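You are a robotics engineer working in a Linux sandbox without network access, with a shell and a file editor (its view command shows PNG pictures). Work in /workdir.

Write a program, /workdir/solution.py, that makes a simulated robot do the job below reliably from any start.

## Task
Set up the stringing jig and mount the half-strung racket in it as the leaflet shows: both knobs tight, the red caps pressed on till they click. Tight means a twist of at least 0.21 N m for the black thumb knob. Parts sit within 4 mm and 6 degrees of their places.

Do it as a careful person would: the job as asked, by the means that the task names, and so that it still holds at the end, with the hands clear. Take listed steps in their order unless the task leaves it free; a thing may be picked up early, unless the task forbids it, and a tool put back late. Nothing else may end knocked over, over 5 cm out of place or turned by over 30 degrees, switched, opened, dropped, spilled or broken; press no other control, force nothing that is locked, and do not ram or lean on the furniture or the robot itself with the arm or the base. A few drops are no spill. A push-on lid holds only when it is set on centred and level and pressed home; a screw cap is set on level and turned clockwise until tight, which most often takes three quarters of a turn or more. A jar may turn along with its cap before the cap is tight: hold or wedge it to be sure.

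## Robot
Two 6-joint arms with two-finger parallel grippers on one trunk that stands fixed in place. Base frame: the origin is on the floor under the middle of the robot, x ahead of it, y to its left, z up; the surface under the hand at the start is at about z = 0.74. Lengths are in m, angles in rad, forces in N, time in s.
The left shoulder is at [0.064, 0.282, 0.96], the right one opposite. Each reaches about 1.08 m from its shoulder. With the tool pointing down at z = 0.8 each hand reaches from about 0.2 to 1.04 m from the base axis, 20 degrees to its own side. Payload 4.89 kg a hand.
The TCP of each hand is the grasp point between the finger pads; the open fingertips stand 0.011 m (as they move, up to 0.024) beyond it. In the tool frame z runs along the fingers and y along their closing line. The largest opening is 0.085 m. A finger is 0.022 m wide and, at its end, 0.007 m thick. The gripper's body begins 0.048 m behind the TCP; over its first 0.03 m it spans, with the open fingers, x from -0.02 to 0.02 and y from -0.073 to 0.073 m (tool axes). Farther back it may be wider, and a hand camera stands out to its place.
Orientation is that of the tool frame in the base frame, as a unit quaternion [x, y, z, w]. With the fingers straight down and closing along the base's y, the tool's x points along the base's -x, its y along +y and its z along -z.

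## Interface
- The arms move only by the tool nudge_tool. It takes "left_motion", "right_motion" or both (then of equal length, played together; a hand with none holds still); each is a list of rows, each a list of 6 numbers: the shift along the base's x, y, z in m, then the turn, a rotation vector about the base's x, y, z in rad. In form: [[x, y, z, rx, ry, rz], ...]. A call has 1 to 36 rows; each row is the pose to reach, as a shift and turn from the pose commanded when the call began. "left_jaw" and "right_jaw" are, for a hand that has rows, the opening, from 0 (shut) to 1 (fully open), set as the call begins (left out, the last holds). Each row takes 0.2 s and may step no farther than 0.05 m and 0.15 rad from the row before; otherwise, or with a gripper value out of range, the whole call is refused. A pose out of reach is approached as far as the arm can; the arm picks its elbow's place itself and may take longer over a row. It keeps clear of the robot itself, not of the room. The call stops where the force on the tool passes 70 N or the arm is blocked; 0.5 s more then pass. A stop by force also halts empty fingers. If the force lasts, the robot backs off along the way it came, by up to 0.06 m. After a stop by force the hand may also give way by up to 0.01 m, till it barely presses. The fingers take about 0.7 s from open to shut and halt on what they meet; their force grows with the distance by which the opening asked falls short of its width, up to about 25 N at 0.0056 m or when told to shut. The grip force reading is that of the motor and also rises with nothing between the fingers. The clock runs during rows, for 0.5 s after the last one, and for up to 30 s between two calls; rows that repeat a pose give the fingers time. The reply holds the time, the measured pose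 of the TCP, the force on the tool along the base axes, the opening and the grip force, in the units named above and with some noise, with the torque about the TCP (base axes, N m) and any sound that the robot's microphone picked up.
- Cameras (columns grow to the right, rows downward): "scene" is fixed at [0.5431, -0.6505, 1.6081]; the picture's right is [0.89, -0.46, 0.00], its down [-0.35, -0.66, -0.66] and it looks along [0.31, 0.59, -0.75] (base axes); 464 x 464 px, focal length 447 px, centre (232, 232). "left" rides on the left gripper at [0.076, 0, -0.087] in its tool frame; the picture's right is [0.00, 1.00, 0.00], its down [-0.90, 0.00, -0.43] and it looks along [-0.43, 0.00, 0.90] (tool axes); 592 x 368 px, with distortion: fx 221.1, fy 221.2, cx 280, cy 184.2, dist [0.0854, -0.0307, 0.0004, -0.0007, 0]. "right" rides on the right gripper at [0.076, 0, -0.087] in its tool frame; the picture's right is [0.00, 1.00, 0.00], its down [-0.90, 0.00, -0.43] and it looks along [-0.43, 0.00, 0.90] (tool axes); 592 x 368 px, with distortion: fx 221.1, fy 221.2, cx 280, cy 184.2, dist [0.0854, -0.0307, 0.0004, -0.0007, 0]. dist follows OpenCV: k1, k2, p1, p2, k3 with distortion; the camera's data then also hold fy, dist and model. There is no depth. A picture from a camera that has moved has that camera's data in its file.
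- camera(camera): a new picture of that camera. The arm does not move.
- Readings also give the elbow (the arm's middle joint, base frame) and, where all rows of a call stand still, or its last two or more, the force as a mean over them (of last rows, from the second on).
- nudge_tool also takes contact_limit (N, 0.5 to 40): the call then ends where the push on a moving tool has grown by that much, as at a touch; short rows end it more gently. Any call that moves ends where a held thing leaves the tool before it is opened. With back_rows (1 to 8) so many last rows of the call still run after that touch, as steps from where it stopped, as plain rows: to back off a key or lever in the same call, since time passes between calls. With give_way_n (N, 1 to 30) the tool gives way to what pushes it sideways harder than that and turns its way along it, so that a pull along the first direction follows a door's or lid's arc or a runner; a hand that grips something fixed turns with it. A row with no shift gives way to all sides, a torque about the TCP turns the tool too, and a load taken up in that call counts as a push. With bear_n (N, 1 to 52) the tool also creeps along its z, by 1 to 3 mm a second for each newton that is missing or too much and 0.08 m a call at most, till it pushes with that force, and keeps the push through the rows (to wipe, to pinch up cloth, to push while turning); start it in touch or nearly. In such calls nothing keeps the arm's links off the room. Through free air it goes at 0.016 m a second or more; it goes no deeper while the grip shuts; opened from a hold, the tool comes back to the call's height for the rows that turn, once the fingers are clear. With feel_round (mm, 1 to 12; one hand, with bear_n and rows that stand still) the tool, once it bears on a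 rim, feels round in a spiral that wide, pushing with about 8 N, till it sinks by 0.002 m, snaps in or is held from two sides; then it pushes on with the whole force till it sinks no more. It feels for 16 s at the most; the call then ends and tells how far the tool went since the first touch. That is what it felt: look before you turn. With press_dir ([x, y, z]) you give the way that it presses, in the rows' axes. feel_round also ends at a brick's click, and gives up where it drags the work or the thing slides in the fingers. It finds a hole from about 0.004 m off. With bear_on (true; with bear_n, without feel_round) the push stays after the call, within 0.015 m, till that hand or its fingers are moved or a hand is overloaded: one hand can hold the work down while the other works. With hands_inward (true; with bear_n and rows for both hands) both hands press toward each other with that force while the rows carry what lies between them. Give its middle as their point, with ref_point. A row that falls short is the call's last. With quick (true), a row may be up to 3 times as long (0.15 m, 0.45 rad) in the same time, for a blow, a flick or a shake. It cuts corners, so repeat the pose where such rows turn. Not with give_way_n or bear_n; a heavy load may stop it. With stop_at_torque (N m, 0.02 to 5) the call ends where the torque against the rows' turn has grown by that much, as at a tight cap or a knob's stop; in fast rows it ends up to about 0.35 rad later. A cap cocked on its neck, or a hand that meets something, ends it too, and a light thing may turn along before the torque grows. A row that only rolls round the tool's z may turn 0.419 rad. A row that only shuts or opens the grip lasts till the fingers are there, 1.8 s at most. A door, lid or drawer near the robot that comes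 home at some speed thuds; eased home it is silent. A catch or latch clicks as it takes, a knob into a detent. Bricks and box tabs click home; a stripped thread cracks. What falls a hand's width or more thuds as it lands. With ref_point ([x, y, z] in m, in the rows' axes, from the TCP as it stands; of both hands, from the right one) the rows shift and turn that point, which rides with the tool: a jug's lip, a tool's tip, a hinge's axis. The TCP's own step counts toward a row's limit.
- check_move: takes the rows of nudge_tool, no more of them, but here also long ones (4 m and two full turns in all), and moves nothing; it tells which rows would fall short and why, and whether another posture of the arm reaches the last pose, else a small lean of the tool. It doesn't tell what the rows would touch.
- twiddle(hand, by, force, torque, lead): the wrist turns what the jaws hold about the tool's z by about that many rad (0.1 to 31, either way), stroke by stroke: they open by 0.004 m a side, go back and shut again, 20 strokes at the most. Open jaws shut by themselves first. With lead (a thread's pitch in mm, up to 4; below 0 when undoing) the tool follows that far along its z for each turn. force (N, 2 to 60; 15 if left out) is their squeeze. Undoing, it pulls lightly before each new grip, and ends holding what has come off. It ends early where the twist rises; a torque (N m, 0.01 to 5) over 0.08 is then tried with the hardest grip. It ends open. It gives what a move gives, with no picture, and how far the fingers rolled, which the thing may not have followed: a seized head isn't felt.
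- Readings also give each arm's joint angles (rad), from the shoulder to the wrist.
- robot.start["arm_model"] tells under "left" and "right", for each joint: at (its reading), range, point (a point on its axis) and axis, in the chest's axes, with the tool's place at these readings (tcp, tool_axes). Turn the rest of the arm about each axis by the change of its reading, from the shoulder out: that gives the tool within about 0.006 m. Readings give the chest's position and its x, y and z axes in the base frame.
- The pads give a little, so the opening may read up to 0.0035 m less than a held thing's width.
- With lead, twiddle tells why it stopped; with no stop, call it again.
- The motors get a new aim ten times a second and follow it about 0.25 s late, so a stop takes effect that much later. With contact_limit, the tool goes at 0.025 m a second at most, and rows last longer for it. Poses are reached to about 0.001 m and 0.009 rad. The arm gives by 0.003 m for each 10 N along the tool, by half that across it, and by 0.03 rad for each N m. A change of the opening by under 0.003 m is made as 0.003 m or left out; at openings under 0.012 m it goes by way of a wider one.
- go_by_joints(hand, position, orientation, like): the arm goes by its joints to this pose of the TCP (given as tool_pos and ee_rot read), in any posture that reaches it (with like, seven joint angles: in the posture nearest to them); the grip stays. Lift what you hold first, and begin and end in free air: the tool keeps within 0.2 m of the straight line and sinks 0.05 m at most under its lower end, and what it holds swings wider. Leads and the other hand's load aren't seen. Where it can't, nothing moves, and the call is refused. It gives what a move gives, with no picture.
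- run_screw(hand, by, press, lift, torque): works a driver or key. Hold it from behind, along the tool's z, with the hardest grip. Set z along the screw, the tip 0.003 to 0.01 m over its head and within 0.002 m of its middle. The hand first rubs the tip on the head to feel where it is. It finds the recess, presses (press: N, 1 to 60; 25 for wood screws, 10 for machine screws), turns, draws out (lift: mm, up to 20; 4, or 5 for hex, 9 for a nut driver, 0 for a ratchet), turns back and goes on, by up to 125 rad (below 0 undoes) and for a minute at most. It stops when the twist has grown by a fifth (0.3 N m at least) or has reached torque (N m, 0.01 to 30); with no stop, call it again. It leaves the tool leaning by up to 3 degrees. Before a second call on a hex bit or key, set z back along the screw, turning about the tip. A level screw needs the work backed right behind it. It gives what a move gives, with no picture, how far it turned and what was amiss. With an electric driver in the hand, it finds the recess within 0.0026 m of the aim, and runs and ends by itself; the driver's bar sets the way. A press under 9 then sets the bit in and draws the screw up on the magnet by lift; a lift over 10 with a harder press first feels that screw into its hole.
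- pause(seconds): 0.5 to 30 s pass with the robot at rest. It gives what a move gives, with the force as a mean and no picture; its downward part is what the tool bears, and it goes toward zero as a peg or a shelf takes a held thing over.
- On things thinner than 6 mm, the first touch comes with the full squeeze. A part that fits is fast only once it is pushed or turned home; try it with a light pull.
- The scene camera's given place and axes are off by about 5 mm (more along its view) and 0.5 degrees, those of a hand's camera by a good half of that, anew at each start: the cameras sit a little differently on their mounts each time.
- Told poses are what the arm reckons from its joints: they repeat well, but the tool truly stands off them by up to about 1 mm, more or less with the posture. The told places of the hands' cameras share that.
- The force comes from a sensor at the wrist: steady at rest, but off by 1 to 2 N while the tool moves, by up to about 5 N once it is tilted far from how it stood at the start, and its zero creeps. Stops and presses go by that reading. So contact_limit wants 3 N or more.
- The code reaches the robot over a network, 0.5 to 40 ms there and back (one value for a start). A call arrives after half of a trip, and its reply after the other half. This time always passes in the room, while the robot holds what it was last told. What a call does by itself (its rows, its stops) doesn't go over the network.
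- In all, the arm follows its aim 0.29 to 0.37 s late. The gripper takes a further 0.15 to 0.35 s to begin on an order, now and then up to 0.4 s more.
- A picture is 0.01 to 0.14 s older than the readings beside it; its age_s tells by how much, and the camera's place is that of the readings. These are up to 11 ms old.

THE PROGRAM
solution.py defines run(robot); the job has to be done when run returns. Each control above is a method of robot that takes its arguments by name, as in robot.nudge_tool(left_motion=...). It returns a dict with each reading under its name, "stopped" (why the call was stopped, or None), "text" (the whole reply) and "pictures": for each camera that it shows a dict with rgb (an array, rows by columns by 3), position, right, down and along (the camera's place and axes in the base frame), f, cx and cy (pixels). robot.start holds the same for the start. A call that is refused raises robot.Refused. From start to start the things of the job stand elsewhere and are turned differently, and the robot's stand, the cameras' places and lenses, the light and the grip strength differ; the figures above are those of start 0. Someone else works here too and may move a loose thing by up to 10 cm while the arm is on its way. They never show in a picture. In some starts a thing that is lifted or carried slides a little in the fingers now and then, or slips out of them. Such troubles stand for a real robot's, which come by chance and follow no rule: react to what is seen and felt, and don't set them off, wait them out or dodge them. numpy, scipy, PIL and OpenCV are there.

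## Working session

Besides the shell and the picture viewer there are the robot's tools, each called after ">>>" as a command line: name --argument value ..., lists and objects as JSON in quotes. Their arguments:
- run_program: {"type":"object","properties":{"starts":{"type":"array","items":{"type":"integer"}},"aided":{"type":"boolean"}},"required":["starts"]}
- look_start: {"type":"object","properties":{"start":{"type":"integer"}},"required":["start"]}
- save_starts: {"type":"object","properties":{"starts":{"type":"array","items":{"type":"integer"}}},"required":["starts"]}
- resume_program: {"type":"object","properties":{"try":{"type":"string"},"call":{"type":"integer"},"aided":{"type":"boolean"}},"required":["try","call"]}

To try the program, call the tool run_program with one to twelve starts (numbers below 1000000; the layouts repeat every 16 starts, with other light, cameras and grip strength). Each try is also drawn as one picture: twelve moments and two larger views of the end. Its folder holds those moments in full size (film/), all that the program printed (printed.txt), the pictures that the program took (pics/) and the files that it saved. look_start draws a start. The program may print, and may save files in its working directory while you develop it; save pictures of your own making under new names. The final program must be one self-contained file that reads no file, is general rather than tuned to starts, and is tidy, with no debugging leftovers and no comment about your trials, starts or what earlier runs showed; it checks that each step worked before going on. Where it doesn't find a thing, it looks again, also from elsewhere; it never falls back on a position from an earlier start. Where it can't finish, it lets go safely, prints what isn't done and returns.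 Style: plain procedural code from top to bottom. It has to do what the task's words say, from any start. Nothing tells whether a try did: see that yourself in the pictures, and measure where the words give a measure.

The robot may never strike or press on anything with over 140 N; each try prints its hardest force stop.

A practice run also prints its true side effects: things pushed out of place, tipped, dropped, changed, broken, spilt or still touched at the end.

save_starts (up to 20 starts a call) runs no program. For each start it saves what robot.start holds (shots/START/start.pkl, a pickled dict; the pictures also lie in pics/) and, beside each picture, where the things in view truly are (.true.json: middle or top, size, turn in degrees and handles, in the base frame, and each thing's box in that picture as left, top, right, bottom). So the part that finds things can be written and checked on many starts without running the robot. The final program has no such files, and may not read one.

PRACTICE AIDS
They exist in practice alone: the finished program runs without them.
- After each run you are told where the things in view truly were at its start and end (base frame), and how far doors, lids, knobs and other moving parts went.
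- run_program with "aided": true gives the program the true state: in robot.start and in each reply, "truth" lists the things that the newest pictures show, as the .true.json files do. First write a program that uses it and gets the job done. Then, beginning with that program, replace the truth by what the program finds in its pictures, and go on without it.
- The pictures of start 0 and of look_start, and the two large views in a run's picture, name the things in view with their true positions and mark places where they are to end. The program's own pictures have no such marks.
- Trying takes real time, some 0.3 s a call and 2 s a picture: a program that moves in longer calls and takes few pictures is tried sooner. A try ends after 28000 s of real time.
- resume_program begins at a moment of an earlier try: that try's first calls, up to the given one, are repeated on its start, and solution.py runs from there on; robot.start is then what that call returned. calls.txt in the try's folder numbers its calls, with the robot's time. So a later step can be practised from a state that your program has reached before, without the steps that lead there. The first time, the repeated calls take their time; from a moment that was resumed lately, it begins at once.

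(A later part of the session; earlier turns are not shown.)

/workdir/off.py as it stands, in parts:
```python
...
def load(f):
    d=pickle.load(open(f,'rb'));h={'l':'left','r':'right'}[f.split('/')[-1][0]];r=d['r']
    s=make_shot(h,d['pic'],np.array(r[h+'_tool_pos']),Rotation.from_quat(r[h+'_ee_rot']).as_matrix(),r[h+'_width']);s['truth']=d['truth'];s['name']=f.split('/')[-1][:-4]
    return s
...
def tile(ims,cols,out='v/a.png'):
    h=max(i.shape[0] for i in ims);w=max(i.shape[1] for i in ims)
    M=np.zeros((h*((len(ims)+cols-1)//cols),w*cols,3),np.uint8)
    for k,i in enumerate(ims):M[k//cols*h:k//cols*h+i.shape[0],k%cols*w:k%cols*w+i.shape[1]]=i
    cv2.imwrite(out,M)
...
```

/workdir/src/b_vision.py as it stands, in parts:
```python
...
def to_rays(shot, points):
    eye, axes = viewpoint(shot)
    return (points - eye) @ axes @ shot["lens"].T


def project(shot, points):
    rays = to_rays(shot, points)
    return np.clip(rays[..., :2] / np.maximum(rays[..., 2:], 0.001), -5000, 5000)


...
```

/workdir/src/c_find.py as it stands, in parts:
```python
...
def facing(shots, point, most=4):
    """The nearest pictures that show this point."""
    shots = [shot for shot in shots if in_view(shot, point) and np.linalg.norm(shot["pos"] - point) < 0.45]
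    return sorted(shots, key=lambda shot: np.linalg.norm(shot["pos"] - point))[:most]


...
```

View /workdir/v/a.png

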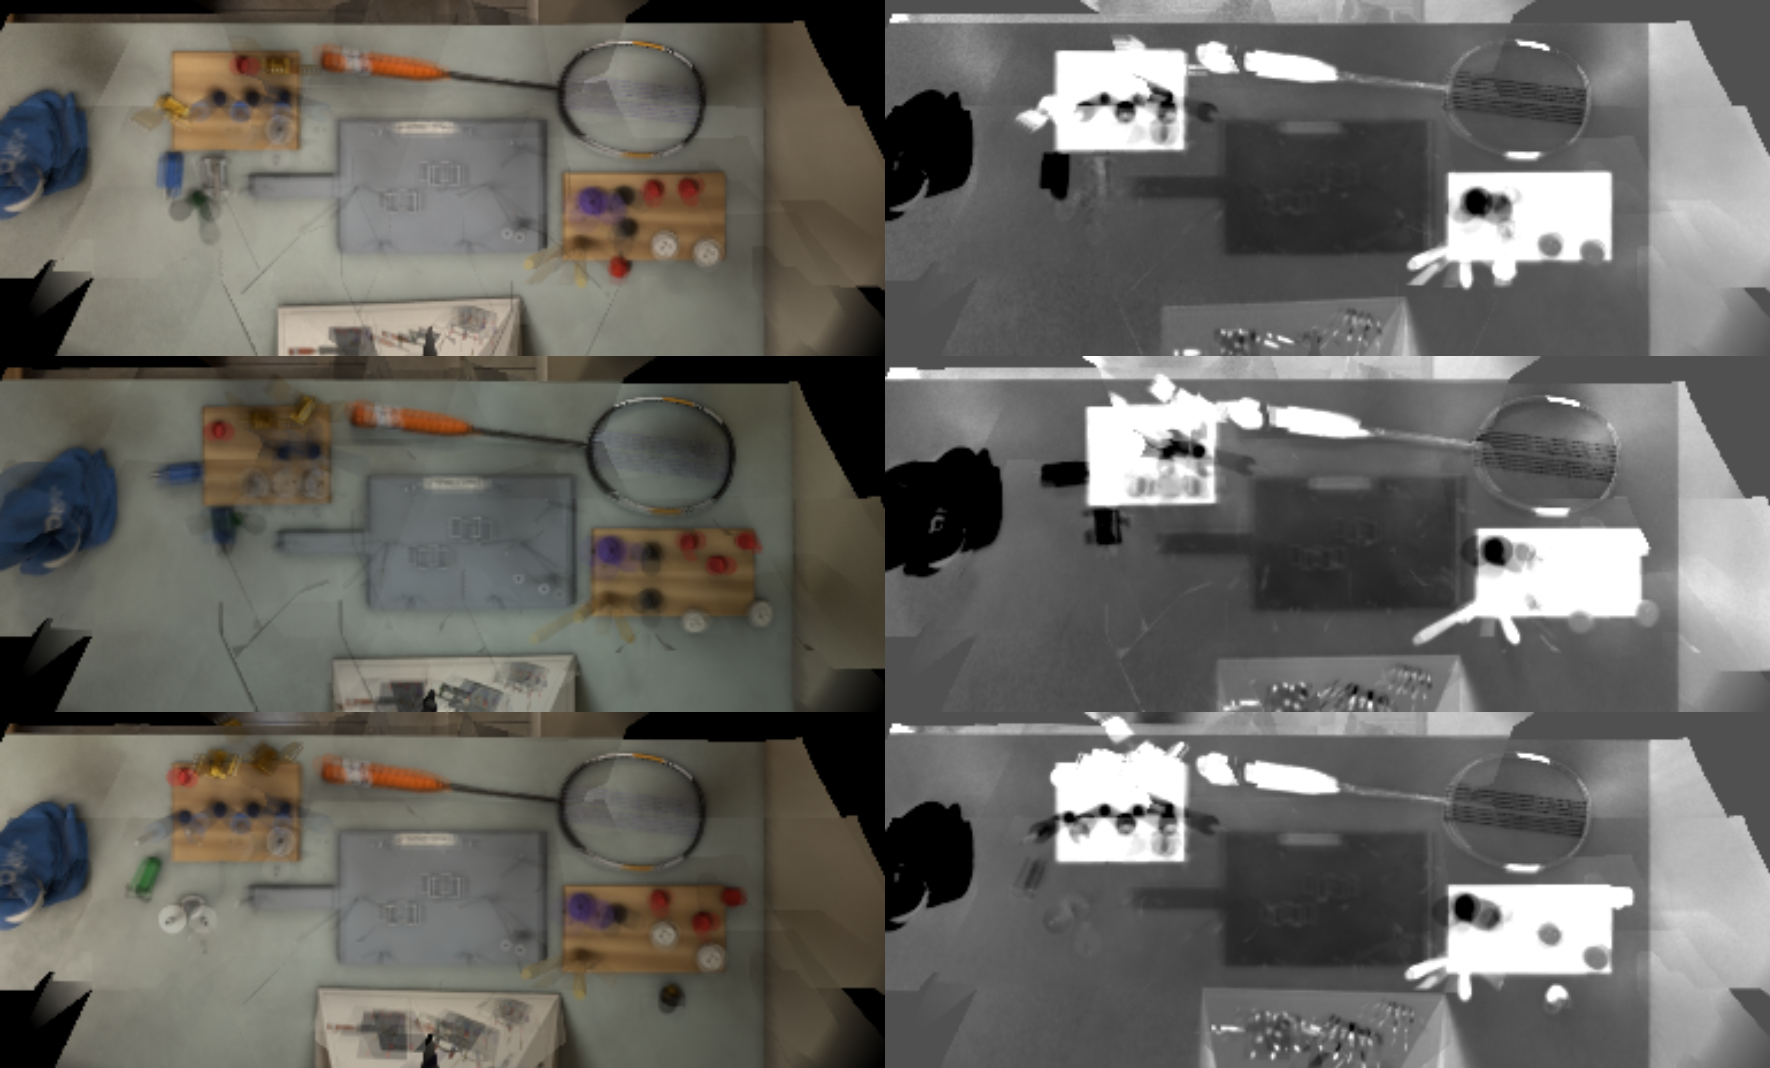

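View /workdir/v/b.png

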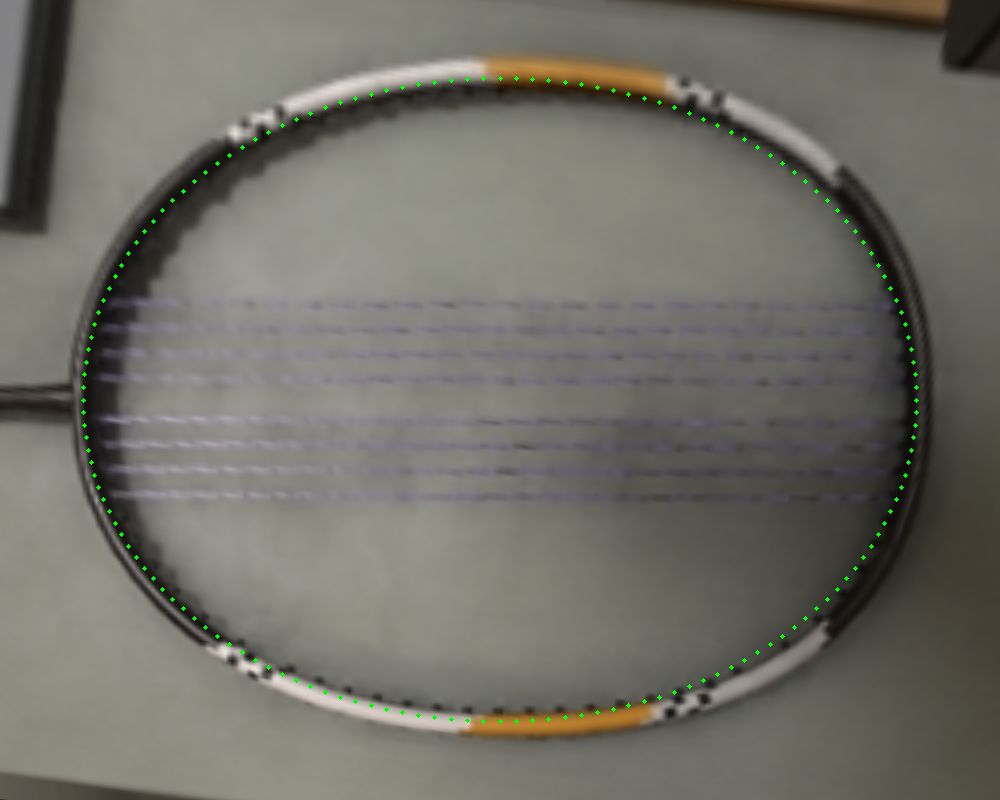

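```bash
cd /workdir && cat > t2.py <<'EOF'
from off import *
ims=[]
def crop(s,p,half=0.06,n=360):
    c=project(s,p);r=half*221/to_rays(s,p)[2]
    M=np.array([[2*r/n,0,c[0]-r],[0,2*r/n,c[1]-r]])
    return cv2.warpAffine(np.clip(255*(s['image'][...,::-1]/255)**0.65,0,255).astype(np.uint8),M,(n,n),flags=cv2.INTER_CUBIC|cv2.WARP_INVERSE_MAP)
S=[load(f) for f in sorted(glob.glob('runs/006_start9/l??.pkl'))]
p=[np.array(t['centre']) for t in S[0]['truth'] if 'awl' in t['name']][0]
for s in facing(S,p,8): ims.append(crop(s,p))
S=[load(f) for f in sorted(glob.glob('runs/007_start23/l??.pkl'))]
for s in facing(S,np.array([1.03,0.46,0.756]),4): ims.append(crop(s,np.array([1.03,0.46,0.756]),0.04))
S=[load(f) for f in sorted(glob.glob('runs/007_start21/r??.pkl'))]
for s in facing(S,np.array([0.622,-0.359,0.756]),3): ims.append(crop(s,np.array([0.622,-0.359,0.756]),0.04))
tile(ims,5)
EOF
python t2.py
```

```text
(no output)
```

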